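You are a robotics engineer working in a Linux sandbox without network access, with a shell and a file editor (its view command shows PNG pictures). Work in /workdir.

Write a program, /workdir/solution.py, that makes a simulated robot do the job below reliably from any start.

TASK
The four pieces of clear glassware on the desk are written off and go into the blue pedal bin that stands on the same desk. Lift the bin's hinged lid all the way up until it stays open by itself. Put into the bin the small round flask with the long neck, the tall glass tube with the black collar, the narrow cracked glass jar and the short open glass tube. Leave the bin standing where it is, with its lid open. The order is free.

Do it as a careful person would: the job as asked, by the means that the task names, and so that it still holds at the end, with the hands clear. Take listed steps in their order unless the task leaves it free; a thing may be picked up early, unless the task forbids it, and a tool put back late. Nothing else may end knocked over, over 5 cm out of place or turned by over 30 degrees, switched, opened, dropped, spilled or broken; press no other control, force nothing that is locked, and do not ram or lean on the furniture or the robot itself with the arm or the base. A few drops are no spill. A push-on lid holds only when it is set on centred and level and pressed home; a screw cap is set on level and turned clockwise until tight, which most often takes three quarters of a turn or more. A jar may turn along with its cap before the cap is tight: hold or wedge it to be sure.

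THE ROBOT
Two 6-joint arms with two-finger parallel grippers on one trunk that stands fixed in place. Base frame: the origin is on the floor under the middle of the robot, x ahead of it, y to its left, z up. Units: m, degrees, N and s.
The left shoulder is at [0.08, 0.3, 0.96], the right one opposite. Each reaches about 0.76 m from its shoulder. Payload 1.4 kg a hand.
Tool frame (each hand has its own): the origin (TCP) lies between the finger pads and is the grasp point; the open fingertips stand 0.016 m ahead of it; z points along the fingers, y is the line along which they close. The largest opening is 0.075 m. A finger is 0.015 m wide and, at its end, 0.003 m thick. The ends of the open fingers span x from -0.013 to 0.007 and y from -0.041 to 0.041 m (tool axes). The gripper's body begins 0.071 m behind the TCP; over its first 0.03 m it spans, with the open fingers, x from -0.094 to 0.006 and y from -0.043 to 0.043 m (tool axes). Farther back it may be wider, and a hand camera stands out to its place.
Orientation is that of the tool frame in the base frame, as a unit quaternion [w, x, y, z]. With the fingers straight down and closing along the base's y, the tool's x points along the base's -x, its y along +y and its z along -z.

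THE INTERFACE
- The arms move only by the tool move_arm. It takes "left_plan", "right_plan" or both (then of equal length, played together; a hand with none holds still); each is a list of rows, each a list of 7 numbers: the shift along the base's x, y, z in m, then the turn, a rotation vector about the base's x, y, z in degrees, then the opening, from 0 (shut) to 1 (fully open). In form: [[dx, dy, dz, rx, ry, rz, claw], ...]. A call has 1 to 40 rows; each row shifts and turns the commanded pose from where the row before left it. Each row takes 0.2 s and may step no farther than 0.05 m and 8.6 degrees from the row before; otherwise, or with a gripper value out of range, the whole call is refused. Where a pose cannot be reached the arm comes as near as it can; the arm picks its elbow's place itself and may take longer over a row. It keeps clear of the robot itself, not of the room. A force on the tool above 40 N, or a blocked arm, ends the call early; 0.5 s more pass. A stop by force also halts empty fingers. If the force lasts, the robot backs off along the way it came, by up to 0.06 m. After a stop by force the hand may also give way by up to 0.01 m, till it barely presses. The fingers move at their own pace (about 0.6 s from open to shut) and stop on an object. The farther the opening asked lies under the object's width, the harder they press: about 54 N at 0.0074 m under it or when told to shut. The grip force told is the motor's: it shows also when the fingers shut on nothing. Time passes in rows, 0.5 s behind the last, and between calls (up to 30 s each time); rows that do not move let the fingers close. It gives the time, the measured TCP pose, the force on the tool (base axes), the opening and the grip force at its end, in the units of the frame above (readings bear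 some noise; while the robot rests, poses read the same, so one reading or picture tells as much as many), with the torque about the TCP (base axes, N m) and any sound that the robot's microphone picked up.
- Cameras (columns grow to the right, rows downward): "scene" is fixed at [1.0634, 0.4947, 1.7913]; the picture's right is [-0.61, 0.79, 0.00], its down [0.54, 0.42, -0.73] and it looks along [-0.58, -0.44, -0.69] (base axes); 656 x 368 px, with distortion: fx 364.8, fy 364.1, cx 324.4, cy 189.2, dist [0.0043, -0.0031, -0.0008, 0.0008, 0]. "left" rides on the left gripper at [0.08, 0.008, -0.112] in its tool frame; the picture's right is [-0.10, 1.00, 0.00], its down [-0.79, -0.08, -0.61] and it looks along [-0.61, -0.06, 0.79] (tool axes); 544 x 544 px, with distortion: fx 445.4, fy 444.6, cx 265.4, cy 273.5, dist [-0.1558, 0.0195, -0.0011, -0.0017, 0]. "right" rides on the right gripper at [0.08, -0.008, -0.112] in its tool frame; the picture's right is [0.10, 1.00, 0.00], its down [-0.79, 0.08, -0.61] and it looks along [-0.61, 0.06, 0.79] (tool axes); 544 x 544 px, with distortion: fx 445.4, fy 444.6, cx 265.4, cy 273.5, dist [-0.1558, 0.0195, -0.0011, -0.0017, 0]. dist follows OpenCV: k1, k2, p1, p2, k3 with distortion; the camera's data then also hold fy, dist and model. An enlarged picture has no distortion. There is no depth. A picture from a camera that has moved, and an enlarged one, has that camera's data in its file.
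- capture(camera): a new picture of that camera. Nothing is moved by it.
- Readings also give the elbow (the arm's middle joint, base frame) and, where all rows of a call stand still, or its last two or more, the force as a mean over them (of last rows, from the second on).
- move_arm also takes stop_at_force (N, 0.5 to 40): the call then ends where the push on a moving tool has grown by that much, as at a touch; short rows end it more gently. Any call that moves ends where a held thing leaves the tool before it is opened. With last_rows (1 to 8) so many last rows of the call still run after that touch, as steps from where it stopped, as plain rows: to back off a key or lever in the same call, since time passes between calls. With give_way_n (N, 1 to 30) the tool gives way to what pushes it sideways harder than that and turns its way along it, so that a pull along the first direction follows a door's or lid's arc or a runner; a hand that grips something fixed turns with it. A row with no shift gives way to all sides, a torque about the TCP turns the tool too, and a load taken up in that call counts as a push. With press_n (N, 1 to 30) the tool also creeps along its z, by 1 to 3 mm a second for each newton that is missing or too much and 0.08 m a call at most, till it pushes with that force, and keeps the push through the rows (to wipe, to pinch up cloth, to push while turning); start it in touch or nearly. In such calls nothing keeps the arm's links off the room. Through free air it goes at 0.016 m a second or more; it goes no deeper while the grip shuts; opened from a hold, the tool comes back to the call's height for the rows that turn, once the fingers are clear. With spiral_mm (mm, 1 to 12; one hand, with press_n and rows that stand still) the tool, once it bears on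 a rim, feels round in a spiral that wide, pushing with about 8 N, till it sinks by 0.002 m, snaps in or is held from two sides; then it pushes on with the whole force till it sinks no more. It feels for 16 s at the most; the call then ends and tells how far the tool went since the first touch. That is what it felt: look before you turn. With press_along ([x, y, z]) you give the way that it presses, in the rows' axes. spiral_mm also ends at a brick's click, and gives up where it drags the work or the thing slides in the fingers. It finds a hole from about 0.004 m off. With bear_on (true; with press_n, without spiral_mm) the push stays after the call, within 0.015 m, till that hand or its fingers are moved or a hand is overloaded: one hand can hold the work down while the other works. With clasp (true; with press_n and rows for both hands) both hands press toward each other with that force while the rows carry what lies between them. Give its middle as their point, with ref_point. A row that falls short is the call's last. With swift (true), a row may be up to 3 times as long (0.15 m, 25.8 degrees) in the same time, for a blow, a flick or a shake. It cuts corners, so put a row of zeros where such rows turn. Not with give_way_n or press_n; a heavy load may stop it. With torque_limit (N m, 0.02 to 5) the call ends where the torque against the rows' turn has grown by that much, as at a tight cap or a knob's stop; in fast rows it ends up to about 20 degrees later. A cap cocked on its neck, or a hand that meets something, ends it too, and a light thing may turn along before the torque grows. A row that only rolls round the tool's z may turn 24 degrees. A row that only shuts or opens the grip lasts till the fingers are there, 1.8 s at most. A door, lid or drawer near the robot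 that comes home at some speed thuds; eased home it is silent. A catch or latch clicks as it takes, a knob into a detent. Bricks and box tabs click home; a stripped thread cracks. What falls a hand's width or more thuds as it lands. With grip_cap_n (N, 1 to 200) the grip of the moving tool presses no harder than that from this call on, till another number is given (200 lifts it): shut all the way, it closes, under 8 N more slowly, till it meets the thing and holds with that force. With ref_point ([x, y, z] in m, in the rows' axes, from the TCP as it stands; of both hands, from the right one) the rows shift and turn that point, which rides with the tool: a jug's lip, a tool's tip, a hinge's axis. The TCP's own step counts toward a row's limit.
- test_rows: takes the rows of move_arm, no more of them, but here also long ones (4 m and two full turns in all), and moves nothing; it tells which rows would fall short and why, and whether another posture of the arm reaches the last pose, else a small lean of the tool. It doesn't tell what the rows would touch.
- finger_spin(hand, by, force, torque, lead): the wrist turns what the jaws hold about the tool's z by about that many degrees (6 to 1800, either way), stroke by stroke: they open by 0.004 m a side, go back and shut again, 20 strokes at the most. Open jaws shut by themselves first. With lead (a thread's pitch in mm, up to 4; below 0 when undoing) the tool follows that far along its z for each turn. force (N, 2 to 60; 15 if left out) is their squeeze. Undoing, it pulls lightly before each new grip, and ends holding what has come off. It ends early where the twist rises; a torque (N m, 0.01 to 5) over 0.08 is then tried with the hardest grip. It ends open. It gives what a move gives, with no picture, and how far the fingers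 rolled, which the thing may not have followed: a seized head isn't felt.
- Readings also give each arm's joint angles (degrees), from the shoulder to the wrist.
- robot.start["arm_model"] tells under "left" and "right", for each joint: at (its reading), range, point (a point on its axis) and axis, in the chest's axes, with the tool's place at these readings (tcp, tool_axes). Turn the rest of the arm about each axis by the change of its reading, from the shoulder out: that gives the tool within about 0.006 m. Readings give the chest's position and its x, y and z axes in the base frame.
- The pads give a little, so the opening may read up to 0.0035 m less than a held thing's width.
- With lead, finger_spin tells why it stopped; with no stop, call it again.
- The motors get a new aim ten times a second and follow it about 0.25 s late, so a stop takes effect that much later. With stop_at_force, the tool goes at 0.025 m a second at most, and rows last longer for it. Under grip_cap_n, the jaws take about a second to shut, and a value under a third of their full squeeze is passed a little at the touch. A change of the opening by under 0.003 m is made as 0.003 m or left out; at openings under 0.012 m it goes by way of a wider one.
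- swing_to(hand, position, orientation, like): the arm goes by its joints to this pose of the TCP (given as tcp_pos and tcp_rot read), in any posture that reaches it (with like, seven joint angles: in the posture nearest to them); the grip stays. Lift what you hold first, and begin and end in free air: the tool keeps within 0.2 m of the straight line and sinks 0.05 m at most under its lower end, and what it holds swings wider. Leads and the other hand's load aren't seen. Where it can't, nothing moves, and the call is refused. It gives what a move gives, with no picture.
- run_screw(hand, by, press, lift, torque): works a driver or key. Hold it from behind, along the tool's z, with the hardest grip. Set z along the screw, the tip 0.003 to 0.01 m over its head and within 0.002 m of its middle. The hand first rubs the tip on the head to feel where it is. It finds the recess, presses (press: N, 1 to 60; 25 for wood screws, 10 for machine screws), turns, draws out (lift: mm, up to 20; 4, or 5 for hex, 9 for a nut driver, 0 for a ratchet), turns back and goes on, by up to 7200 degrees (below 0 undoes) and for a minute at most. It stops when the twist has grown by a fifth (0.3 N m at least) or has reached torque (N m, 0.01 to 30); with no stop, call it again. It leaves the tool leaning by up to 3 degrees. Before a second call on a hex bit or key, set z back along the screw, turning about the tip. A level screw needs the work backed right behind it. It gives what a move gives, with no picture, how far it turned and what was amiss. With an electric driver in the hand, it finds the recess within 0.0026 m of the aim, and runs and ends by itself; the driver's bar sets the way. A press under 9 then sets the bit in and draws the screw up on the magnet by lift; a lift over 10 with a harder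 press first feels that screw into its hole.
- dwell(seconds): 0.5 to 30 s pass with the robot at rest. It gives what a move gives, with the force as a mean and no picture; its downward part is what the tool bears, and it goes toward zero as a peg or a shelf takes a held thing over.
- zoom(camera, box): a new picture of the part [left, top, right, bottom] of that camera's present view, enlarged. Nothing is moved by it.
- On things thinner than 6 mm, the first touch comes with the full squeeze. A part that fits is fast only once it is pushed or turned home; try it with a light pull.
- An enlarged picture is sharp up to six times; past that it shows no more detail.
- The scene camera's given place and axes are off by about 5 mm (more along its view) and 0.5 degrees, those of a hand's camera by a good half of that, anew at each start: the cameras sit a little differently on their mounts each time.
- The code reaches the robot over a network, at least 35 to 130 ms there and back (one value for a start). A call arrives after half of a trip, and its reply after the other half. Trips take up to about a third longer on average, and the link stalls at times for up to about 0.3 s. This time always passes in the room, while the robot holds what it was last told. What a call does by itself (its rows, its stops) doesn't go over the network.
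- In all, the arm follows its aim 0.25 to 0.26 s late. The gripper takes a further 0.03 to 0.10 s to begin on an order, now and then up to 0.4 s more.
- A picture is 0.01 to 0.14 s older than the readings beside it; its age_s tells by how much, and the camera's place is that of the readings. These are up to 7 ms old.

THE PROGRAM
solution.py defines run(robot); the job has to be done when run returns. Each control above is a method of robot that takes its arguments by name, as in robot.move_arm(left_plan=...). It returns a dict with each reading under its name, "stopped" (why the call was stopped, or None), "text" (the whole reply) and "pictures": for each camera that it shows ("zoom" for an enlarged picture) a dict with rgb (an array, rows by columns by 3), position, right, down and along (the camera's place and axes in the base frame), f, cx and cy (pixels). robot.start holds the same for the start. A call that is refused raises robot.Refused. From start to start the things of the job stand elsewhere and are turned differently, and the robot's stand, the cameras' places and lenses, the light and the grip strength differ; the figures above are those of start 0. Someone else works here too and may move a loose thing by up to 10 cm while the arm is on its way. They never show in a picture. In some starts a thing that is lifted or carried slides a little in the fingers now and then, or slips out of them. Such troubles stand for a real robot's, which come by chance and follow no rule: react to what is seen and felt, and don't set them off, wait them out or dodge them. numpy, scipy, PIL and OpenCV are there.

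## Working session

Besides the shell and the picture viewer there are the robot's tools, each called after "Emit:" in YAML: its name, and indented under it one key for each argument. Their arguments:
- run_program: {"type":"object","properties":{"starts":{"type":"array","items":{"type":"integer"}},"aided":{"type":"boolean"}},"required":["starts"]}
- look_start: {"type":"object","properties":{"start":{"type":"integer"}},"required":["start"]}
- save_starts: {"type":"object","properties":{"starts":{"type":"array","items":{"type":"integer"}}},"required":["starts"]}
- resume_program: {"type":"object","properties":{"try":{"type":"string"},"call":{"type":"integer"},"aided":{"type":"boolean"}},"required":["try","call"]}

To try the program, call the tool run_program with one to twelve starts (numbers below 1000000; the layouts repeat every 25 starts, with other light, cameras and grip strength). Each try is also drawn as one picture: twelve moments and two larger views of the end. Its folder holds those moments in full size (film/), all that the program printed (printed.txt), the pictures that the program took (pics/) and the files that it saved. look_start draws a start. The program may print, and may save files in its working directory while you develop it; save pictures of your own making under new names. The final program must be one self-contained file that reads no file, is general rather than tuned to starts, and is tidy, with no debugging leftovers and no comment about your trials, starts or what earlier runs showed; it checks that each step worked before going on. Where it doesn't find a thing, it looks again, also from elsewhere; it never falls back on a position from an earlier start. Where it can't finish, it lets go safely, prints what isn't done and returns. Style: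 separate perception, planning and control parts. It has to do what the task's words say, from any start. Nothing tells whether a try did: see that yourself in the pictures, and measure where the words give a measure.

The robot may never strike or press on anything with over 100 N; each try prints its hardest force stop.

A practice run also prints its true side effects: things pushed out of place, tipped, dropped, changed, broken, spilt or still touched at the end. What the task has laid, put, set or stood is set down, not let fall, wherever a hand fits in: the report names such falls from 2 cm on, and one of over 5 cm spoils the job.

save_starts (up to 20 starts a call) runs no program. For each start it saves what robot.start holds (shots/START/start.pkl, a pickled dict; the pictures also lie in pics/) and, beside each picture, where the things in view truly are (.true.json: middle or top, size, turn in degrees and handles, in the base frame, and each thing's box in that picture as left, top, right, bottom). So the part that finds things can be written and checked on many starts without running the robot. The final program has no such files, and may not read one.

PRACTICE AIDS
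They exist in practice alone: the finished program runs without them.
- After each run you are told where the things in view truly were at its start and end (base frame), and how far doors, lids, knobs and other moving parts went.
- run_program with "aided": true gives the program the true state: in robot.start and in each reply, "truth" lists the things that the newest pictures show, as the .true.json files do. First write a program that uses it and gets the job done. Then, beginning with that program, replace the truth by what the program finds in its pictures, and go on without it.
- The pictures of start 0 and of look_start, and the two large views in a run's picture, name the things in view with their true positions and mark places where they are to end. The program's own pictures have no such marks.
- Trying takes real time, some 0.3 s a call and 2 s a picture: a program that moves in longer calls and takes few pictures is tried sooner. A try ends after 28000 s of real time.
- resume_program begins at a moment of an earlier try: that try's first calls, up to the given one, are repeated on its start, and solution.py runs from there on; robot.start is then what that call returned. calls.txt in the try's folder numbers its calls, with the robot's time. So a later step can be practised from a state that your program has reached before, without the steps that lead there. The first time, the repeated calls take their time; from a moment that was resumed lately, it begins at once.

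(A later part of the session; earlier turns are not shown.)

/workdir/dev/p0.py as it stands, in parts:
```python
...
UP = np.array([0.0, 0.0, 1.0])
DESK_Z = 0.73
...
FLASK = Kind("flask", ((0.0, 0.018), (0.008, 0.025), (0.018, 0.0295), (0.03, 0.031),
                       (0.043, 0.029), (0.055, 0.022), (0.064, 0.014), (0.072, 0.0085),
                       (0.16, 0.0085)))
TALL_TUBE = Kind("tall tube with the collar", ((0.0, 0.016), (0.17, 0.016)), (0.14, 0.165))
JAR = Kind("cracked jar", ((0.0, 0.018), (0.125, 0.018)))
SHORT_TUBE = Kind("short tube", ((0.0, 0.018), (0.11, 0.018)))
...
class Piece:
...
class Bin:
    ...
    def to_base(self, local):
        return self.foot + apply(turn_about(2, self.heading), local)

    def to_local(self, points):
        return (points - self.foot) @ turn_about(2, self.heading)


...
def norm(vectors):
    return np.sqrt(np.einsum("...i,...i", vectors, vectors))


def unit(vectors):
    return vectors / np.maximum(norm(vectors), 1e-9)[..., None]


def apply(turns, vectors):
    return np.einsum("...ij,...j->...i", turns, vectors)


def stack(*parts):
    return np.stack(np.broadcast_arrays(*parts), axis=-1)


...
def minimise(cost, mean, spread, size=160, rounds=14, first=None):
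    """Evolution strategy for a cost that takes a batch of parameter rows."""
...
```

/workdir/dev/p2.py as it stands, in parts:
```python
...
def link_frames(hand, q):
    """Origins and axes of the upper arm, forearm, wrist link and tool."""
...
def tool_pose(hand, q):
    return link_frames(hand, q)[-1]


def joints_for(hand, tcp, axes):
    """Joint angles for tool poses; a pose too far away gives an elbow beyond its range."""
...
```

Emit:
run_program:
  starts: [0,1,2,4,5,6]
  aided: true

```text
start 0: the program ran to its end; ended at 110 s after 54 calls; force stops 0; side effects: glass bin lid was not taken as far as it goes; picture: runs/015_start0/film.png
truly, at the start (base frame, m): broken glass bin lid middle [0.59, 0.149, 1.093], turned to -0.0 degrees (shut 0.0, open 94.0); cracked jar middle [0.486, 0.339, 0.792], turned 171.0 degrees; broken glass bin middle [0.59, 0.15, 0.902], turned 0.0 degrees; volumetric flask middle [0.656, -0.065, 0.81], turned 107.0 degrees; corrosion tube middle [0.539, 0.448, 0.785], turned -71.0 degrees; viscometer tube middle [0.724, -0.162, 0.815], turned -167.0 degrees; broken glass bin pedal middle [0.59, 0.0, 0.769], turned to -0.0 degrees (shut 0.0, open 6.0)
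truly, at the end (base frame, m): broken glass bin lid middle [0.59, 0.149, 1.093], turned to -0.0 degrees (shut 0.0, open 94.0); cracked jar middle [0.486, 0.339, 0.792], turned 171.0 degrees; broken glass bin middle [0.59, 0.15, 0.902], turned 0.0 degrees; volumetric flask middle [0.656, -0.065, 0.81], turned 107.0 degrees; corrosion tube middle [0.539, 0.448, 0.785], turned -71.0 degrees; viscometer tube middle [0.724, -0.162, 0.815], turned -167.0 degrees
truly, parts that move: broken glass bin lid turns from 0 (shut) to 94 (open) degrees: -0 at the start, -0 to -0 on the way, -0 at the end; broken glass bin pedal turns from 0 (shut) to 6 (open) degrees: -0 at the start, -0 to -0 on the way, -0 at the end

start 1: the program ran to its end; ended at 105 s after 54 calls; force stops 0; side effects: glass bin lid was not taken as far as it goes; picture: runs/015_start1/film.png
truly, at the start (base frame, m): broken glass bin lid middle [0.59, 0.099, 1.093], turned to -0.0 degrees (shut 0.0, open 94.0); cracked jar middle [0.502, 0.393, 0.792], turned -151.0 degrees; broken glass bin middle [0.59, 0.1, 0.902], turned 0.0 degrees; volumetric flask middle [0.498, -0.259, 0.81], turned 92.0 degrees; corrosion tube middle [0.625, 0.465, 0.785], turned -169.0 degrees; viscometer tube middle [0.489, -0.104, 0.815], turned 161.0 degrees; broken glass bin pedal middle [0.59, -0.05, 0.769], turned to -0.0 degrees (shut 0.0, open 6.0)
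truly, at the end (base frame, m): broken glass bin lid middle [0.59, 0.099, 1.093], turned to -0.0 degrees (shut 0.0, open 94.0); cracked jar middle [0.502, 0.393, 0.792], turned -151.0 degrees; broken glass bin middle [0.59, 0.1, 0.902], turned 0.0 degrees; volumetric flask middle [0.498, -0.259, 0.81], turned 92.0 degrees; corrosion tube middle [0.625, 0.465, 0.785], turned -169.0 degrees; viscometer tube middle [0.489, -0.104, 0.815], turned 161.0 degrees
truly, parts that move: broken glass bin lid turns from 0 (shut) to 94 (open) degrees: -0 at the start, -0 to -0 on the way, -0 at the end; broken glass bin pedal turns from 0 (shut) to 6 (open) degrees: -0 at the start, -0 to -0 on the way, -0 at the end

start 2: the program ran to its end; ended at 111 s after 54 calls; force stops 0; side effects: glass bin lid was not taken as far as it goes; picture: runs/015_start2/film.png
truly, at the start (base frame, m): broken glass bin lid middle [0.59, -0.251, 1.093], turned to -0.0 degrees (shut 0.0, open 94.0); cracked jar middle [0.55, 0.089, 0.792], turned 123.0 degrees; broken glass bin middle [0.59, -0.25, 0.902], turned 0.0 degrees; volumetric flask middle [0.614, -0.531, 0.81], turned 114.0 degrees; corrosion tube middle [0.677, -0.059, 0.785], turned -84.0 degrees; viscometer tube middle [0.539, -0.567, 0.815], turned 90.0 degrees; broken glass bin pedal middle [0.59, -0.4, 0.769], turned to -0.0 degrees (shut 0.0, open 6.0)
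truly, at the end (base frame, m): broken glass bin lid middle [0.59, -0.251, 1.093], turned to -0.0 degrees (shut 0.0, open 94.0); cracked jar middle [0.55, 0.089, 0.792], turned 123.0 degrees; broken glass bin middle [0.59, -0.25, 0.902], turned 0.0 degrees; volumetric flask middle [0.614, -0.531, 0.81], turned 114.0 degrees; corrosion tube middle [0.677, -0.059, 0.785], turned -84.0 degrees; viscometer tube middle [0.539, -0.567, 0.815], turned 90.0 degrees; broken glass bin pedal middle [0.59, -0.4, 0.769], turned to -0.0 degrees (shut 0.0, open 6.0)
truly, parts that move: broken glass bin lid turns from 0 (shut) to 94 (open) degrees: -0 at the start, -0 to -0 on the way, -0 at the end; broken glass bin pedal turns from 0 (shut) to 6 (open) degrees: -0 at the start, -0 to -0 on the way, -0 at the end

start 4: the program ran to its end; ended at 111 s after 54 calls; force stops 0; side effects: glass bin lid was not taken as far as it goes; picture: runs/015_start4/film.png
truly, at the start (base frame, m): broken glass bin lid middle [0.59, 0.049, 1.093], turned to -0.0 degrees (shut 0.0, open 94.0); cracked jar middle [0.514, 0.344, 0.792], turned -144.0 degrees; broken glass bin middle [0.59, 0.05, 0.902], turned 0.0 degrees; volumetric flask middle [0.518, -0.141, 0.81], turned -5.0 degrees; corrosion tube middle [0.63, 0.284, 0.785], turned 66.0 degrees; viscometer tube middle [0.529, -0.306, 0.815], turned 105.0 degrees; broken glass bin pedal middle [0.59, -0.1, 0.769], turned to -0.0 degrees (shut 0.0, open 6.0)
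truly, at the end (base frame, m): broken glass bin lid middle [0.59, 0.049, 1.093], turned to -0.0 degrees (shut 0.0, open 94.0); cracked jar middle [0.514, 0.344, 0.792], turned -144.0 degrees; broken glass bin middle [0.59, 0.05, 0.902], turned 0.0 degrees; volumetric flask middle [0.518, -0.141, 0.81], turned -5.0 degrees; corrosion tube middle [0.63, 0.284, 0.785], turned 66.0 degrees; viscometer tube middle [0.529, -0.306, 0.815], turned 105.0 degrees; broken glass bin pedal middle [0.59, -0.1, 0.769], turned to -0.0 degrees (shut 0.0, open 6.0)
truly, parts that move: broken glass bin lid turns from 0 (shut) to 94 (open) degrees: -0 at the start, -0 to -0 on the way, -0 at the end; broken glass bin pedal turns from 0 (shut) to 6 (open) degrees: -0 at the start, -0 to -0 on the way, -0 at the end

start 5: the program ran to its end; ended at 112 s after 54 calls; force stops 0; side effects: glass bin lid was not taken as far as it goes; picture: runs/015_start5/film.png
truly, at the start (base frame, m): broken glass bin lid middle [0.59, 0.049, 1.093], turned to -0.0 degrees (shut 0.0, open 94.0); cracked jar middle [0.482, 0.331, 0.792], turned 87.0 degrees; broken glass bin middle [0.59, 0.05, 0.902], turned 0.0 degrees; volumetric flask middle [0.552, -0.22, 0.81], turned -127.0 degrees; corrosion tube middle [0.664, 0.366, 0.785], turned -170.0 degrees; viscometer tube middle [0.737, -0.246, 0.815], turned -109.0 degrees
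truly, at the end (base frame, m): broken glass bin lid middle [0.59, 0.049, 1.093], turned to -0.0 degrees (shut 0.0, open 94.0); cracked jar middle [0.482, 0.331, 0.792], turned 87.0 degrees; broken glass bin middle [0.59, 0.05, 0.902], turned 0.0 degrees; volumetric flask middle [0.552, -0.22, 0.81], turned -127.0 degrees; corrosion tube middle [0.664, 0.366, 0.785], turned -170.0 degrees; viscometer tube middle [0.737, -0.246, 0.815], turned -109.0 degrees; broken glass bin pedal middle [0.59, -0.1, 0.769], turned to -0.0 degrees (shut 0.0, open 6.0)
truly, parts that move: broken glass bin lid turns from 0 (shut) to 94 (open) degrees: -0 at the start, -0 to -0 on the way, -0 at the end; broken glass bin pedal turns from 0 (shut) to 6 (open) degrees: -0 at the start, -0 to -0 on the way, -0 at the end

start 6: the program ran to its end; ended at 117 s after 54 calls; force stops 0; side effects: glass bin lid was not taken as far as it goes; picture: runs/015_start6/film.png
truly, at the start (base frame, m): broken glass bin lid middle [0.59, 0.049, 1.093], turned to -0.0 degrees (shut 0.0, open 94.0); cracked jar middle [0.492, 0.397, 0.792], turned 3.0 degrees; broken glass bin middle [0.59, 0.05, 0.902], turned 0.0 degrees; volumetric flask middle [0.487, -0.238, 0.81], turned -104.0 degrees; corrosion tube middle [0.672, 0.342, 0.785], turned -2.0 degrees; viscometer tube middle [0.647, -0.192, 0.815], turned -168.0 degrees; broken glass bin pedal middle [0.59, -0.1, 0.769], turned to -0.0 degrees (shut 0.0, open 6.0)
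truly, at the end (base frame, m): broken glass bin lid middle [0.59, 0.049, 1.093], turned to -0.0 degrees (shut 0.0, open 94.0); cracked jar middle [0.492, 0.397, 0.792], turned 3.0 degrees; broken glass bin middle [0.59, 0.05, 0.902], turned 0.0 degrees; volumetric flask middle [0.487, -0.238, 0.81], turned -104.0 degrees; corrosion tube middle [0.672, 0.342, 0.785], turned -2.0 degrees; viscometer tube middle [0.647, -0.192, 0.815], turned -168.0 degrees; broken glass bin pedal middle [0.59, -0.1, 0.769], turned to -0.0 degrees (shut 0.0, open 6.0)
truly, parts that move: broken glass bin lid turns from 0 (shut) to 94 (open) degrees: -0 at the start, -0 to -0 on the way, -0 at the end; broken glass bin pedal turns from 0 (shut) to 6 (open) degrees: -0 at the start, -0 to -0 on the way, -0 at the end
```

```bash
cd /workdir && cat > dev/load.py <<'EOF'
import pickle,glob,sys,time,json
exec(open('/workdir/dev/p0.py').read()+open('/workdir/dev/p1.py').read()+open('/workdir/dev/p2.py').read())
np.set_printoptions(precision=3,suppress=True,linewidth=170)
NAMES={'volumetric flask':FLASK,'viscometer tube':TALL_TUBE,'cracked jar':JAR,'corrosion tube':SHORT_TUBE}
def load(run):
    D=pickle.load(open(f'/workdir/runs/{run}/data.pkl','rb'))
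    for e in D['log']: e['pic']['rgb']=cv2.imdecode(e['pic']['rgb'],1)
    T=D['truth'];D['bin']=Bin(np.array([*T['broken glass bin']['centre'][:2],DESK_Z]))
    D['pieces']=[Piece(k,np.array([*T[n]['centre'][:2],DESK_Z])) for n,k in NAMES.items() if n in T]
    return D
def montage(ims,cols,path,w=None):
    if w: ims=[cv2.resize(i,(w,int(i.shape[0]*w/i.shape[1])),interpolation=cv2.INTER_AREA) for i in ims]
    H=max(i.shape[0] for i in ims);W=max(i.shape[1] for i in ims);M=np.zeros((H*-(-len(ims)//cols),W*cols,3),np.uint8)
    for k,i in enumerate(ims): M[k//cols*H:k//cols*H+i.shape[0],k%cols*W:k%cols*W+i.shape[1]]=i if i.ndim==3 else i[...,None]
    cv2.imwrite(path,M)
def bgr(e): return np.ascontiguousarray(e['pic']['rgb'][...,::-1])
def pose_of(r,h):
    w,x,y,z=r[h+'_tcp_rot'];return np.array(r[h+'_tcp_pos']),Rotation.from_quat([x,y,z,w]).as_matrix()
EOF
touch dev/p1.py; python3 - <<'EOF'
exec(open('/workdir/dev/load.py').read())
D=load('015_start0');L=D['log'];print([e['tag'] for e in L]);e=L[-1];print({k:v for k,v in e['pic'].items() if k!='rgb'});print(e['read']);print(e['reading'].keys())
ims=[]
for s in(0,1,2,4,5,6):
    L=load(f'015_start{s}')['log'];B=[e for e in L if e['tag']=='bin'];ims+=[bgr(B[0]),bgr(B[11]),bgr([e for e in L if e['tag']=='survey'][s%2])]
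montage(ims,6,'tmp/m.png',300)
EOF
```

```text
['scene', 'tile', 'tile', 'tile', 'tile', 'bin', 'bin', 'bin', 'bin', 'bin', 'bin', 'bin', 'bin', 'survey', 'near', 'near', 'bin', 'bin', 'bin', 'bin', 'bin', 'bin', 'bin', 'bin', 'survey', 'near', 'near']
{'position': array([ 0.442, -0.228,  0.952]), 'right': array([-0.274,  0.959, -0.072]), 'down': array([0.099, 0.103, 0.99 ]), 'along': array([ 0.957,  0.264, -0.123]), 'f': 445.4, 'cx': 265.4, 'cy': 273.5, 'fy': 444.6, 'dist': array([-0.156,  0.019, -0.001, -0.002,  0.   ]), 'model': 'radial', 'age_s': 0.029}
{'stopped': None, 'text': 'taken', 'taken': ''}
dict_keys(['stopped', 'text', 'time_s', 'left_tcp_pos', 'left_tcp_rot', 'left_force', 'left_torque', 'left_opening', 'left_grasp_force', 'left_joint angles', 'left_elbow', 'right_tcp_pos', 'right_tcp_rot', 'right_force', 'right_torque', 'right_opening', 'right_grasp_force', 'right_joint angles', 'right_elbow', "right joints allow a turn about the tool's z of", 'chest position', 'chest axes'])
```

View /workdir/tmp/m.png

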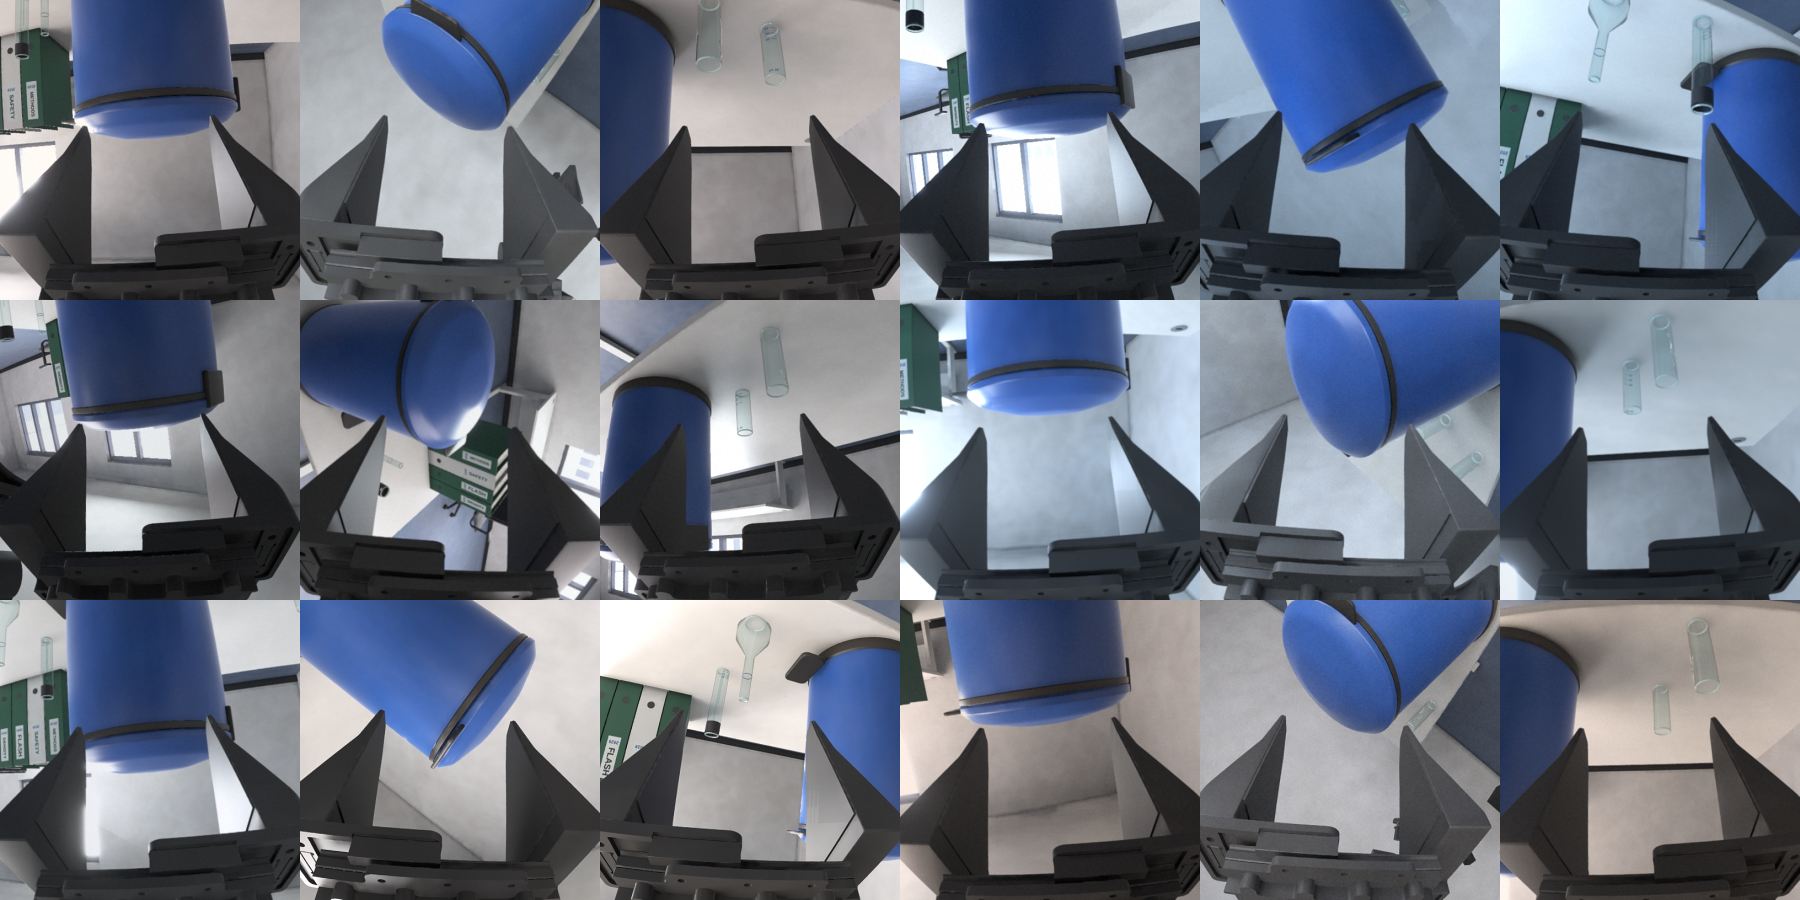

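```bash
cd /workdir && cat > dev/p1.py <<'EOF'
# ----------------------------------------------------------------------------
# Perception
# ----------------------------------------------------------------------------

class View:
    """A picture with its camera."""

    def __init__(self, picture):
        self.rgb = np.asarray(picture["rgb"], np.float32)
        self.place = np.array(picture["position"], float)
        self.axes = Rotation.from_matrix(
            np.column_stack([picture[key] for key in ("right", "down", "along")])).as_matrix()
        self.focal = np.array([picture["f"], picture.get("fy") or picture["f"]])
        self.centre = np.array([picture["cx"], picture["cy"]])
        self.distortion = np.zeros(5) if picture.get("dist") is None else np.array(picture["dist"])

    def pixels(self, local):
        depth = np.maximum(local[..., 2], 0.01)
        x, y = np.clip(local[..., 0] / depth, -1.3, 1.3), np.clip(local[..., 1] / depth, -1.3, 1.3)
        k1, k2, p1, p2, k3 = self.distortion
        r = x * x + y * y
        gain = 1 + r * (k1 + r * (k2 + r * k3)) + 2 * p1 * y + 2 * p2 * x
        return stack(x * gain + p2 * r, y * gain + p1 * r) * self.focal + self.centre

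    def project(self, points):
        return self.pixels((points - self.place) @ self.axes)

    def blueness(self):
        pixels = self.rgb.reshape(-1, 3)[::7]
        white = np.median(pixels[pixels[:, 0] >= np.percentile(pixels[:, 0], 80)], axis=0)
        red, green, blue = np.moveaxis(self.rgb / white, -1, 0)
        return (blue - 0.5 * (red + green)).astype(np.float32)


def sample(image, pixels):
    flat = pixels.reshape(-1, pixels.shape[-2], 2).astype(np.float32)
    return cv2.remap(image, flat, None, cv2.INTER_LINEAR, borderMode=cv2.BORDER_CONSTANT,
                     borderValue=np.nan).reshape(pixels.shape[:-1])
EOF
cat > dev/cal.py <<'EOF'
exec(open('/workdir/dev/load.py').read())
def contour(b,eye,dims):
    R,zl,zb,zu,Rb=dims
    l=b.to_local(eye);d=np.hypot(l[0],l[1]);a0=np.arctan2(l[1],l[0]);half=np.arccos(R/d)
    P=[];I=[];K=[]
    z=np.linspace(0.03,0.32,30)
    for s in(-1,1):
        a=a0+s*half;e=np.array([np.cos(a),np.sin(a),0]);P.append(R*e+z[:,None]*UP);I.append(np.tile(-e,(30,1)));K+=[0]*30
    a=a0+np.linspace(-.9,.9,30)*half;e=stack(np.cos(a),np.sin(a),0)
    for k,(zz,sg) in enumerate(((zl,-1),(zb,1),(zu,1))):
        r=Rb if (l[2]>zz)==(sg<0) else R
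        P.append(r*e+zz*UP);I.append(np.tile(sg*UP,(30,1)));K+=[k+1]*30
    return b.to_base(np.vstack(P)),np.vstack(I),np.array(K)
def campose(v,tcp,x):
    T=Rotation.from_rotvec(x[...,:3],degrees=True).as_matrix();return tcp+x[...,3:6]+apply(T,v.place-tcp),T@v.axes
def normals(v,P,I,place,axes):
    a=v.pixels((P-place)@axes);t=np.cross(I,UP);t=np.where(norm(t)[:,None]>.1,UP,np.cross(UP,P-P[60:].mean(0)*0-BF))
    t=unit(v.pixels((P+1e-3*unit(t)-place)@axes)-a);n=stack(-t[:,1],t[:,0]);i=v.pixels((P+1e-3*I-place)@axes)-a
    return a,n*np.sign((n*i).sum(1))[:,None]
DIMS=[0.125,0.333,0.02,0.347,0.127]
def fit(e,b):
    global BF;BF=b.foot
    v=View(e['pic']);tcp,Rt=pose_of(e['reading'],e['cam']);B=v.blueness();B[215:]=np.where(np.abs(np.arange(544)-275)<100,B[215:],np.nan);B[400:]=np.nan
    P,I,K=contour(b,v.place,DIMS);a,n=normals(v,P,I,v.place,v.axes);x=np.zeros(6);sig=np.array([3.5]*3+[.005]*3)
    for w,sp in((9,1),(3,.3)):
        Bb=cv2.GaussianBlur(np.nan_to_num(B),(0,0),w*.6);Bb[np.isnan(B)]=np.nan
        def cost(X):
            pl,ax=campose(v,tcp,X);u=v.pixels((P-pl[:,None])@ax)
            return -np.nan_to_num(np.clip(sample(Bb,u+w*n)-sample(Bb,u-w*n),-.1,.25))[:,K<3].sum(1)*10+((X/sig)**2).sum(1)
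        x,_=minimise(cost,x,sig*sp,first=600)
    for it in range(4):
        pl,ax=campose(v,tcp,x);P,I,K=contour(b,pl,DIMS);a,n=normals(v,P,I,pl,ax);s=np.arange(-6,6.1,.25)
        pr=sample(cv2.GaussianBlur(B,(0,0),.8),a[:,None]+s[:,None]*n[:,None]);st=pr[:,8:]-pr[:,:-8];st2=np.nan_to_num(st);k=st2.argmax(1)
        ok=(st2.max(1)>0.06)&~np.isnan(st).any(1)&(k>0)&(k<st.shape[1]-1);m=a+s[k+4][:,None]*n
        from scipy.optimize import least_squares
        def res(X):
            pl,ax=campose(v,tcp,X);return np.concatenate([((v.pixels((P-pl)@ax)-m)*n).sum(1)[ok&(K<2)]/.5,X/sig])
        r=least_squares(res,x,loss='soft_l1',x_scale=sig);x=r.x
    pl,ax=campose(v,tcp,x);d=((v.pixels((P-pl)@ax)-m)*n).sum(1);ok&=np.abs(d)<np.where(K<2,1.5,5)
    return dict(v=v,tcp=tcp,R=Rt,x=x,P=P,m=m,n=n,ok=ok,K=K,d=d,hand=e['cam'],q=joints_for(e['cam'],tcp,Rt),b=b)
if __name__=='__main__':
    F={};ims=[]
    for s in(0,1,2,4,5,6):
        D=load(f'015_start{s}');F[s]=[]
        for e in D['log']:
            if e['tag']=='bin':
                f=fit(e,D['bin']);F[s].append(f)
                if s==0:
                    print(f['hand'][0],f['q'].round(),'rot',f['x'][:3].round(1),'tool',(f['R'].T@f['x'][:3]).round(1),(f['x'][3:]*1000).round(),[int((f['ok']&(f['K']==k)).sum()) for k in range(4)],'%.2f'%np.sqrt(np.mean(f['d'][f['ok']&(f['K']<2)]**2)),[round(float(np.median(f['d'][f['ok']&(f['K']==k)])),1) for k in(2,3) if (f['ok']&(f['K']==k)).any()])
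                    im=bgr(e)
                    for p,o in zip(f['m'],f['ok']): cv2.circle(im,tuple(p.astype(int).tolist()),2,(0,255,0) if o else (0,0,255),-1)
                    ims.append(im[:330])
                f['v'].rgb=None
    montage(ims,4,'tmp/m.png',400);pickle.dump({s:[{**f,'v':f['v'].__dict__,'b':f['b'].foot} for f in F[s]] for s in F},open('tmp/F.pkl','wb'))
EOF
time python3 dev/cal.py
```

```text
l [-37. -19. 100.  51. -27. -23.] rot [-0.2 -0.3 -0.4] tool [ 0.5 -0.3  0.1] [-14.   0.   0.] [29, 27, 0, 0] 0.29 []
l [-40. -15.  91.  61. -29. -27.] rot [-0.2 -0.4 -0.5] tool [ 0.5 -0.4  0.1] [-14.  -0.   0.] [32, 27, 0, 1] 0.26 [4.8]
l [-35. -20. 108.  45. -25.  -2.] rot [-0.3 -0.7 -0.6] tool [ 0.4 -0.9  0.1] [-15.   0.  -2.] [35, 25, 0, 1] 0.30 [4.9]
l [-62. -30. 132.  35. -57.  -2.] rot [-0.3 -1.2 -0.1] tool [-0.5 -1.1 -0.4] [-17.   0.  -5.] [37, 27, 5, 3] 0.21 [1.8, 4.5]
l [-48. -21. 100.  58. -36. -55.] rot [-0.2 -0.9 -1.2] tool [ 1.3 -0.4  0.5] [-17.  -1.  -0.] [35, 24, 0, 2] 0.22 [4.7]
l [-53. -34. 115.  46. -43. -55.] rot [-0.2 -0.6 -0.7] tool [ 0.9 -0.2  0.1] [-16.  -0.   1.] [25, 27, 0, 2] 0.21 [4.6]
l [ 16. -29. 137.  13.  43.  64.] rot [-0.1 -0.4  0.5] tool [-0.6  0.  -0.1] [-13.   7.  -2.] [32, 13, 0, 0] 0.18 []
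l [-55. -21. 124.  25. -56.  25.] rot [-0.2 -0.7 -0.2] tool [-0.4 -0.6 -0.1] [-13.   0.  -3.] [20, 26, 0, 1] 0.24 [3.9]
r [57. 23. 40. 76. 23. 26.] rot [ 1.5 -0.8  0.4] tool [-1.  -1.3  0.4] [-18.  -2.   4.] [28, 25, 0, 4] 0.26 [-2.6]
r [55. 25. 35. 76. 21. 22.] rot [ 1.5 -1.1  0.9] tool [-1.3 -1.6  0.1] [-19.  -2.   4.] [18, 25, 0, 4] 0.30 [-0.2]
r [ 10.  27. 122. -57. -60.  91.] rot [ 0.5 -1.5  3.7] tool [-0.8  3.7 -1.3] [ -7. -18.  -0.] [11, 24, 0, 2] 0.23 [3.7]
r [ 28.  25.  32.  75. -17. -61.] rot [ 2.6 -1.8  1.7] tool [ 1.3 -3.3 -0.9] [-1. -0. -6.] [29, 20, 0, 9] 0.43 [-3.2]
r [ 14.  30.  34.  77. -43.  30.] rot [ 0.4 -1.8  1.9] tool [-1.2  0.3 -2.4] [ -7. -14.   4.] [26, 20, 0, 5] 0.14 [-2.5]
r [ 55. -17. 144. -31.  19.  85.] rot [  5.5 -15.9   0. ] tool [-15.9  -2.5  -4.8] [-26.  -2. -96.] [4, 30, 0, 0] 0.70 []
r [ 51.  -4.  86.  41.  17. -11.] rot [ 1.5 -1.1  0.3] tool [ 0.  -1.8  0.5] [-19.  -4.   5.] [15, 25, 0, 6] 0.28 [-3.9]
r [ 20.  -4. 121.  -2. -31. -68.] rot [ 1.1 -1.8  1.8] tool [ 0.8 -2.3 -1.4] [ -4. -17.   5.] [33, 30, 0, 4] 0.16 [4.7]
real	0m14.418s
user	0m14.150s
sys	0m0.230s
```

View /workdir/tmp/m.png

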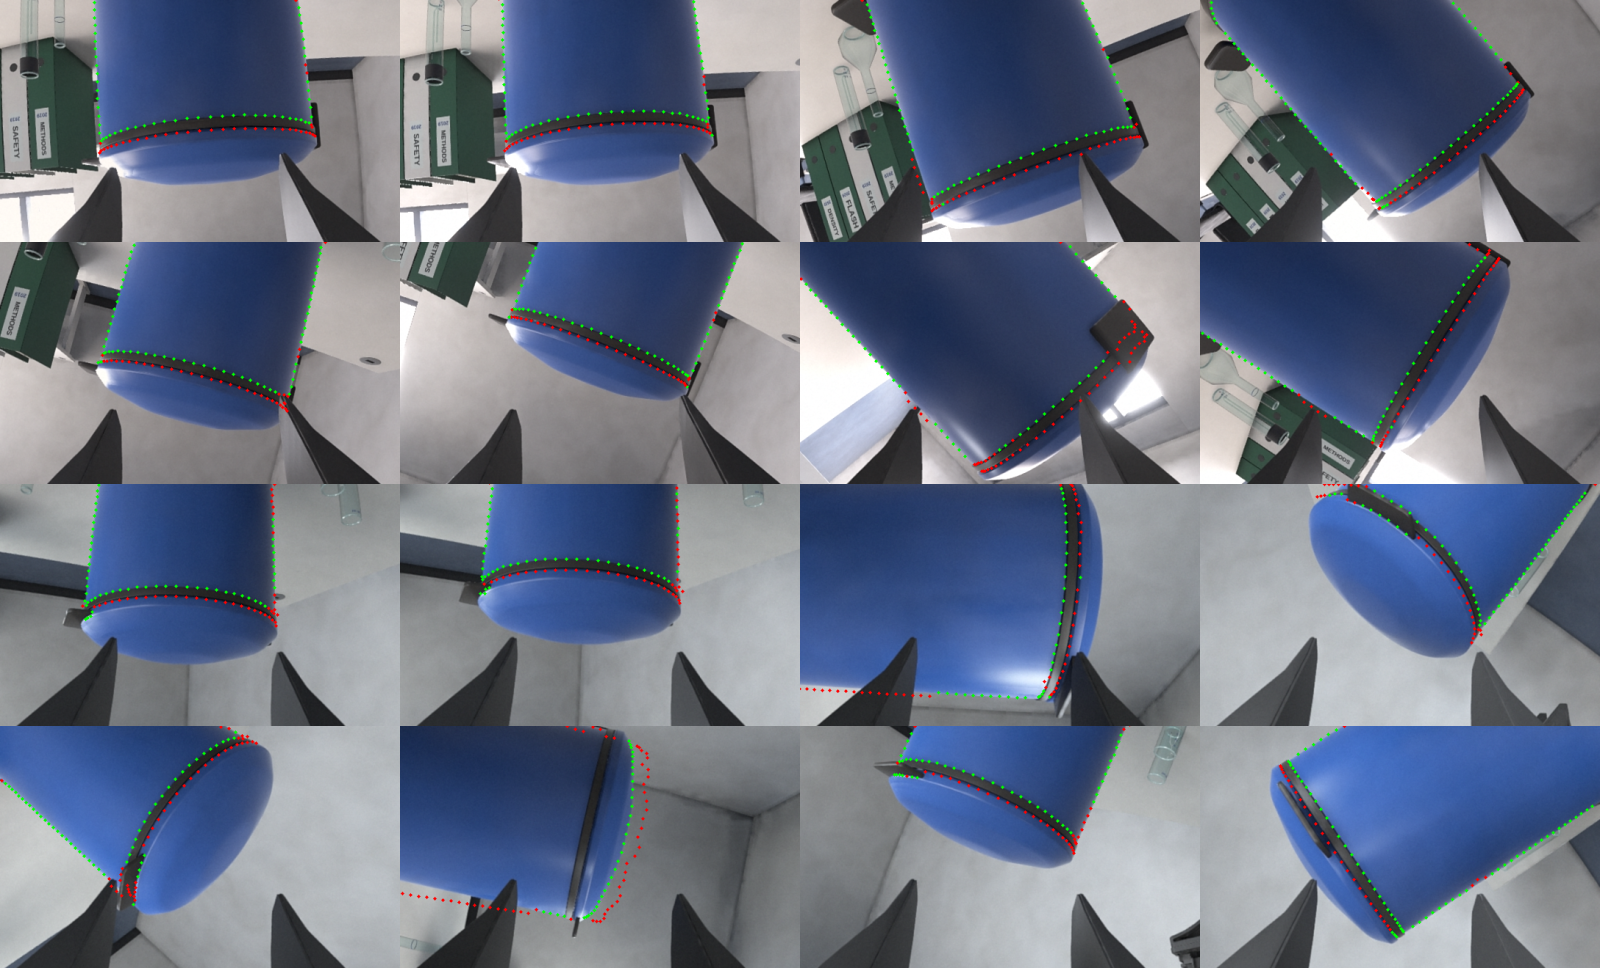

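```bash
cd /workdir && cat > dev/cal2.py <<'EOF'
exec(open('/workdir/dev/load.py').read())
from scipy.optimize import least_squares
F=pickle.load(open('tmp/F.pkl','rb'))
G={}
for s in F:
    for f in F[s]:
        v=View.__new__(View);v.__dict__=f['v'];f['v']=v
        if np.abs(f['x'][3:]).max()<0.035 and np.abs(f['x'][:3]).max()<9: G.setdefault((s,f['hand']),[]).append(f)
def pts(f,dims,eye):
    R,zl,Rb,zb=dims;P=f['P']-f['b'];K=f['K'];e=unit(P*[1,1,0]);hi=eye[2]-.73>zl
    r=np.where(K==0,R,np.where(K==1,Rb if hi else R,Rb));z=np.where(K==1,zl,np.where(K==2,zb,P[:,2]))
    return f['b']+r[:,None]*e+z[:,None]*UP
rv=lambda x:Rotation.from_rotvec(x,degrees=True).as_matrix()
def cam(f,x,model):
    v=f['v'];mp=f['R'].T@(v.place-f['tcp'])+x[9:12];ma=f['R'].T@v.axes@rv(x[6:9])
    if model=='joint': t,R=tool_pose(f['hand'],f['q']+x[:6])
    if model=='tool': t,R=f['tcp']+x[3:6]/400,f['R']@rv(x[:3])
    if model=='tool2': t,R=f['tcp']+f['R']@x[3:6]/400,f['R']@rv(x[:3])
    if model=='base': t,R=f['tcp']+x[3:6]/400,rv(x[:3])@f['R']
    return t+R@mp,R@ma
SIG=np.array([3]*6+[.3]*3+[.003]*3)
def res1(fs,x,dims,model):
    out=[]
    for f in fs:
        pl,ax=cam(f,x,model);k=f['ok']&(f['K']<2);out.append(((f['v'].pixels((pts(f,dims,pl)-pl)@ax)-f['m'])*f['n']).sum(1)[k])
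    return np.concatenate(out+[x/SIG*3])
if __name__=='__main__':
  for model in('joint','tool','tool2','base'):
    dims=np.array([.121,.333,.123,.02]);X={k:np.zeros(12) for k in G}
    r=least_squares(lambda p:np.concatenate([res1(G[k],p[3+12*i:15+12*i],[*p[:3],.02],model) for i,k in enumerate(G)]),np.concatenate([dims[:3],np.zeros(12*len(G))]),x_scale=np.concatenate([[.002]*3,np.tile(SIG,len(G))]),max_nfev=6)
    print(model,'dims',r.x[:3].round(4),'rms',np.sqrt(np.mean(r.fun**2)).round(2))
    for i,k in enumerate(G):
        x=r.x[3+12*i:15+12*i]
        if model in('joint','tool'): print('  ',k,len(G[k]),x[:6].round(1),x[6:9].round(1),(x[9:]*1000).round(1),np.sqrt(np.mean(res1(G[k],x,[*r.x[:3],.02],model)[:-12]**2)).round(2))
EOF
time python3 dev/cal2.py
```

```text
joint dims [0.121 0.334 0.121] rms 1.23
   (0, 'left') 8 [-0.2 -0.1 -0.3  0.2 -0.  -0. ] [-0.3 -0.1 -0. ] [ 3.5 -1.7 -0.6] 1.12
   (0, 'right') 7 [ 0.7 -0.1  0.3 -1.8 -0.3  0.1] [-0.7 -0.5 -0.4] [ 9.5  0.8 -9.5] 1.48
   (1, 'left') 8 [ 0.1  0.4  0.4  0.4 -0.3  1.6] [-0.3  0.1  0.1] [-1.1 -0.2  1.3] 0.99
   (1, 'right') 8 [ 0.4  0.1  0.7 -1.   0.8 -1.7] [-0.  -0.2 -0.2] [-3.   2.5  2.5] 1.13
   (2, 'left') 8 [0.4 0.1 0.9 1.2 0.1 1.9] [ 0.2  0.1 -0. ] [ 1.7  3.4 -2.6] 0.85
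   (2, 'right') 8 [ 0.2 -0.5  1.2 -1.1  0.4 -2. ] [-0.  -0.3 -0.2] [-0.   0.2  2.3] 0.92
   (4, 'left') 8 [-0.1 -0.2  1.  -0.3 -0.7 -0.9] [ 0.1 -0.2 -0.2] [-0.8  1.1  2.8] 0.75
   (4, 'right') 8 [ 0.8  0.3  0.6 -0.4  1.3 -3.5] [-0.1 -0.   0. ] [-0.1 -2.2 -0.4] 0.81
   (5, 'left') 8 [ 0.4  0.1  0.5  1.  -0.2 -0.2] [0.1 0.1 0.1] [-2.1  0.9  4.9] 0.81
   (5, 'right') 6 [ 1.6  0.2 -0.  -1.1  2.  -3.9] [-0.6 -0.2 -0.2] [ 1.  -0.2 -2.6] 1.06
   (6, 'left') 8 [ 0.3  0.7  0.9  1.9 -0.5 -0.9] [ 0.6 -0.2 -0.2] [-5.8 -0.2 10.4] 1.4
   (6, 'right') 7 [ 1.   0.4  0.1 -3.3 -0.8 -6.2] [-0.1  0.1  0. ] [  6.1  -0.5 -16.4] 1.9
tool dims [0.121 0.318 0.122] rms 3.34
   (0, 'left') 8 [ 0.1 -0.7 -0.1 -0.2 -0.8 -5.4] [ 0.1 -0.  -0. ] [ 3.7 -1.4  1.4] 1.17
   (0, 'right') 7 [-0.1 -4.1 -1.2 -0.3  5.7 -3. ] [ 0.2 -0.  -0. ] [20.9 -4.3 -8.2] 3.25
   (1, 'left') 8 [-0.2 -0.1  1.4 -1.5  2.3 -9.4] [ 0. -0. -0.] [-2.7 -0.4  4.9] 2.43
   (1, 'right') 8 [-0.  -0.2 -2.6  1.6  0.8 -7.7] [-0. -0.  0.] [-2.8 -1.9  2.1] 2.4
   (2, 'left') 8 [ -0.6   1.    2.1  -2.1   4.3 -13.2] [-0.   0.1  0. ] [-3.4  2.9  1.6] 2.99
   (2, 'right') 8 [-0.2  0.2 -2.8  1.7 -0.1 -8.4] [-0.  -0.1 -0. ] [-2.3 -4.9  2.1] 1.54
   (4, 'left') 8 [ 0.3  2.  -0.2  0.7  1.9 -9.7] [-0.1  0.  -0. ] [-10.4   0.5   3.1] 1.37
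   (4, 'right') 8 [-0.5 -0.6 -4.8  1.3 -0.6 -8.4] [ 0.  -0.1 -0. ] [ 2.2 -5.4 -0.5] 1.87
   (5, 'left') 8 [-0.6 -0.8 -0.7 -5.2  3.9 -6.4] [0.2 0.  0. ] [-0.5  0.3 17.3] 2.78
   (5, 'right') 6 [ 2.6 -0.8 -4.  -1.9  5.9 -7.1] [-0.1 -0.1 -0. ] [-5.  -5.3 -0.5] 3.39
   (6, 'left') 8 [ -0.7   2.7   0.1  -6.3   5.2 -13.4] [-0.  0. -0.] [-17.2  -1.2  22.6] 6.66
   (6, 'right') 7 [ 2.7  2.5 -2.8  3.5 13.  -7.4] [-0.4  0.  -0. ] [ -5.    3.5 -21.3] 5.54
tool2 dims [0.12  0.34  0.122] rms 6.75
base dims [0.121 0.337 0.122] rms 2.53
real	0m56.436s
user	1m1.156s
sys	0m0.189s
```

```bash
cd /workdir && cat > dev/cal3.py <<'EOF'
exec(open('/workdir/dev/cal2.py').read().split("if __name__")[0])
def torque(h,q):
    def pot(q):
        s,e,w,t=link_frames(h,q);return 9.8*(1.3*(s[0]+e[0])[2]/2+1.0*(e[0]+w[0])[2]/2+0.45*(w[0]+0.05*w[1][:,2])[2]+0.9*(t[0]+t[1]@[-0.04,0,-0.12])[2])
    return -np.array([(pot(q+.01*e)-pot(q))/np.radians(.01) for e in np.eye(6)])
for k in G:
    for f in G[k]: f['q0']=f['q'].copy();f['tau']=torque(f['hand'],f['q'])
def run(name,extra,n,sig):
    R=[];E=[]
    for k in G:
        def res(p):
            for f in G[k]: f['q']=f['q0']+extra(f,p[12:])
            return np.concatenate([res1(G[k],p[:12],[.121,.334,.1215,.02],'joint'),3*p[12:]/sig])
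        r=least_squares(res,np.zeros(12+n),x_scale=np.concatenate([SIG,np.ones(n)*sig]),max_nfev=8);R.append(np.sqrt(np.mean(r.fun[:-12-n]**2)));E.append(r.x)
    E=np.array(E);print(name,np.round(R,2),'\n   mean',E.mean(0),'\n   std',E.std(0))
run('const',lambda f,p:0,0,1)
run('flex',lambda f,p:np.r_[0,p,0]*f['tau'],4,np.array([.2,.3,1,1]))
run('gain',lambda f,p:p*(f['q0']-[0,10,90,30,0,0])/50,6,1.5)
run('back',lambda f,p:np.r_[0,p,0]*np.tanh(f['tau']/.1),4,1.)
run('flex+gain',lambda f,p:np.r_[0,p[:4],0]*f['tau']+p[4:]*(f['q0']-[0,10,90,30,0,0])/50,10,np.array([.2,.3,1,1]+[1.5]*6))
EOF
time python3 dev/cal3.py
```

```text
const [1.14 1.56 1.03 1.12 0.84 0.95 0.77 0.71 0.72 1.1  1.35 2.02] 
   mean [ 0.46   0.151  0.439 -0.29   0.148 -1.319 -0.099 -0.1   -0.114  0.     0.     0.001] 
   std [0.465 0.314 0.417 1.385 0.797 2.271 0.335 0.169 0.141 0.004 0.002 0.007]
flex [0.96 1.01 0.59 1.07 0.8  0.85 0.6  0.66 0.68 0.59 1.17 1.06] 
   mean [ 0.441 -0.139  1.384 -0.725  0.176 -1.387 -0.004 -0.04  -0.063 -0.001  0.     0.001  0.021 -0.098  0.082 -0.063] 
   std [0.377 0.956 1.58  1.592 0.717 2.399 0.132 0.137 0.115 0.002 0.001 0.005 0.059 0.172 0.654 1.19 ]
gain [0.93 1.   0.73 1.05 0.81 0.83 0.6  0.62 0.69 0.48 0.97 1.15] 
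   mean [ 0.375  0.006  0.8   -0.547  0.194 -1.284 -0.05  -0.083 -0.101 -0.001  0.001  0.001  0.024 -0.129 -0.273 -0.195  0.095  0.091] 
   std [0.438 1.472 1.29  1.544 0.798 2.358 0.122 0.176 0.146 0.002 0.001 0.002 0.534 0.728 0.356 0.476 0.284 0.139]
back [1.09 1.5  0.87 1.06 0.8  0.86 0.76 0.7  0.72 1.09 1.15 1.85] 
   mean [ 0.455  0.074  0.454 -0.24   0.151 -1.399 -0.082 -0.059 -0.074 -0.     0.     0.002 -0.029  0.05  -0.017  0.054] 
   std [0.471 0.621 0.407 1.047 0.791 2.301 0.261 0.161 0.138 0.003 0.002 0.005 0.091 0.045 0.159 0.343]
flex+gain [0.92 0.95 0.54 0.99 0.72 0.8  0.56 0.59 0.66 0.47 0.83 0.99] 
   mean [ 0.369  0.126  1.211 -0.727  0.208 -1.294 -0.05  -0.07  -0.091 -0.001  0.001  0.    -0.016 -0.071  0.053 -0.035 -0.012 -0.048 -0.169 -0.078  0.099  0.091] 
   std [0.42  1.314 1.334 1.266 0.819 2.357 0.112 0.154 0.129 0.002 0.001 0.002 0.053 0.12  0.568 0.756 0.516 0.808 0.305 0.493 0.309 0.138]
real	0m11.949s
user	0m12.143s
sys	0m0.112s
```

```bash
cd /workdir && python3 - <<'EOF'
exec(open('/workdir/dev/load.py').read())
ims=[]
def tint(rgb):
    l=np.log(cv2.GaussianBlur(rgb.astype(np.float32),(0,0),.8)+8);t=l[...,1]-.55*l[...,2]-.45*l[...,0];return t-np.median(t)
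for s in(1,4,6):
    L=load(f'015_start{s}')['log']
    N=[e for e in L if e['tag']=='near']
    ims+=[bgr(e)[:300,120:440] for e in N]+[bgr([e for e in L if e['tag']=='tile'][1])[:300,150:470]]
    ims+=[np.clip(100+1400*tint(e['pic']['rgb']),0,255).astype(np.uint8)[:300,120:440] for e in N]+[np.clip(100+1400*tint([e for e in L if e['tag']=='tile'][1]['pic']['rgb']),0,255).astype(np.uint8)[:300,150:470]]
montage(ims,5,'tmp/m.png')
EOF
```

```text
(no output)
```

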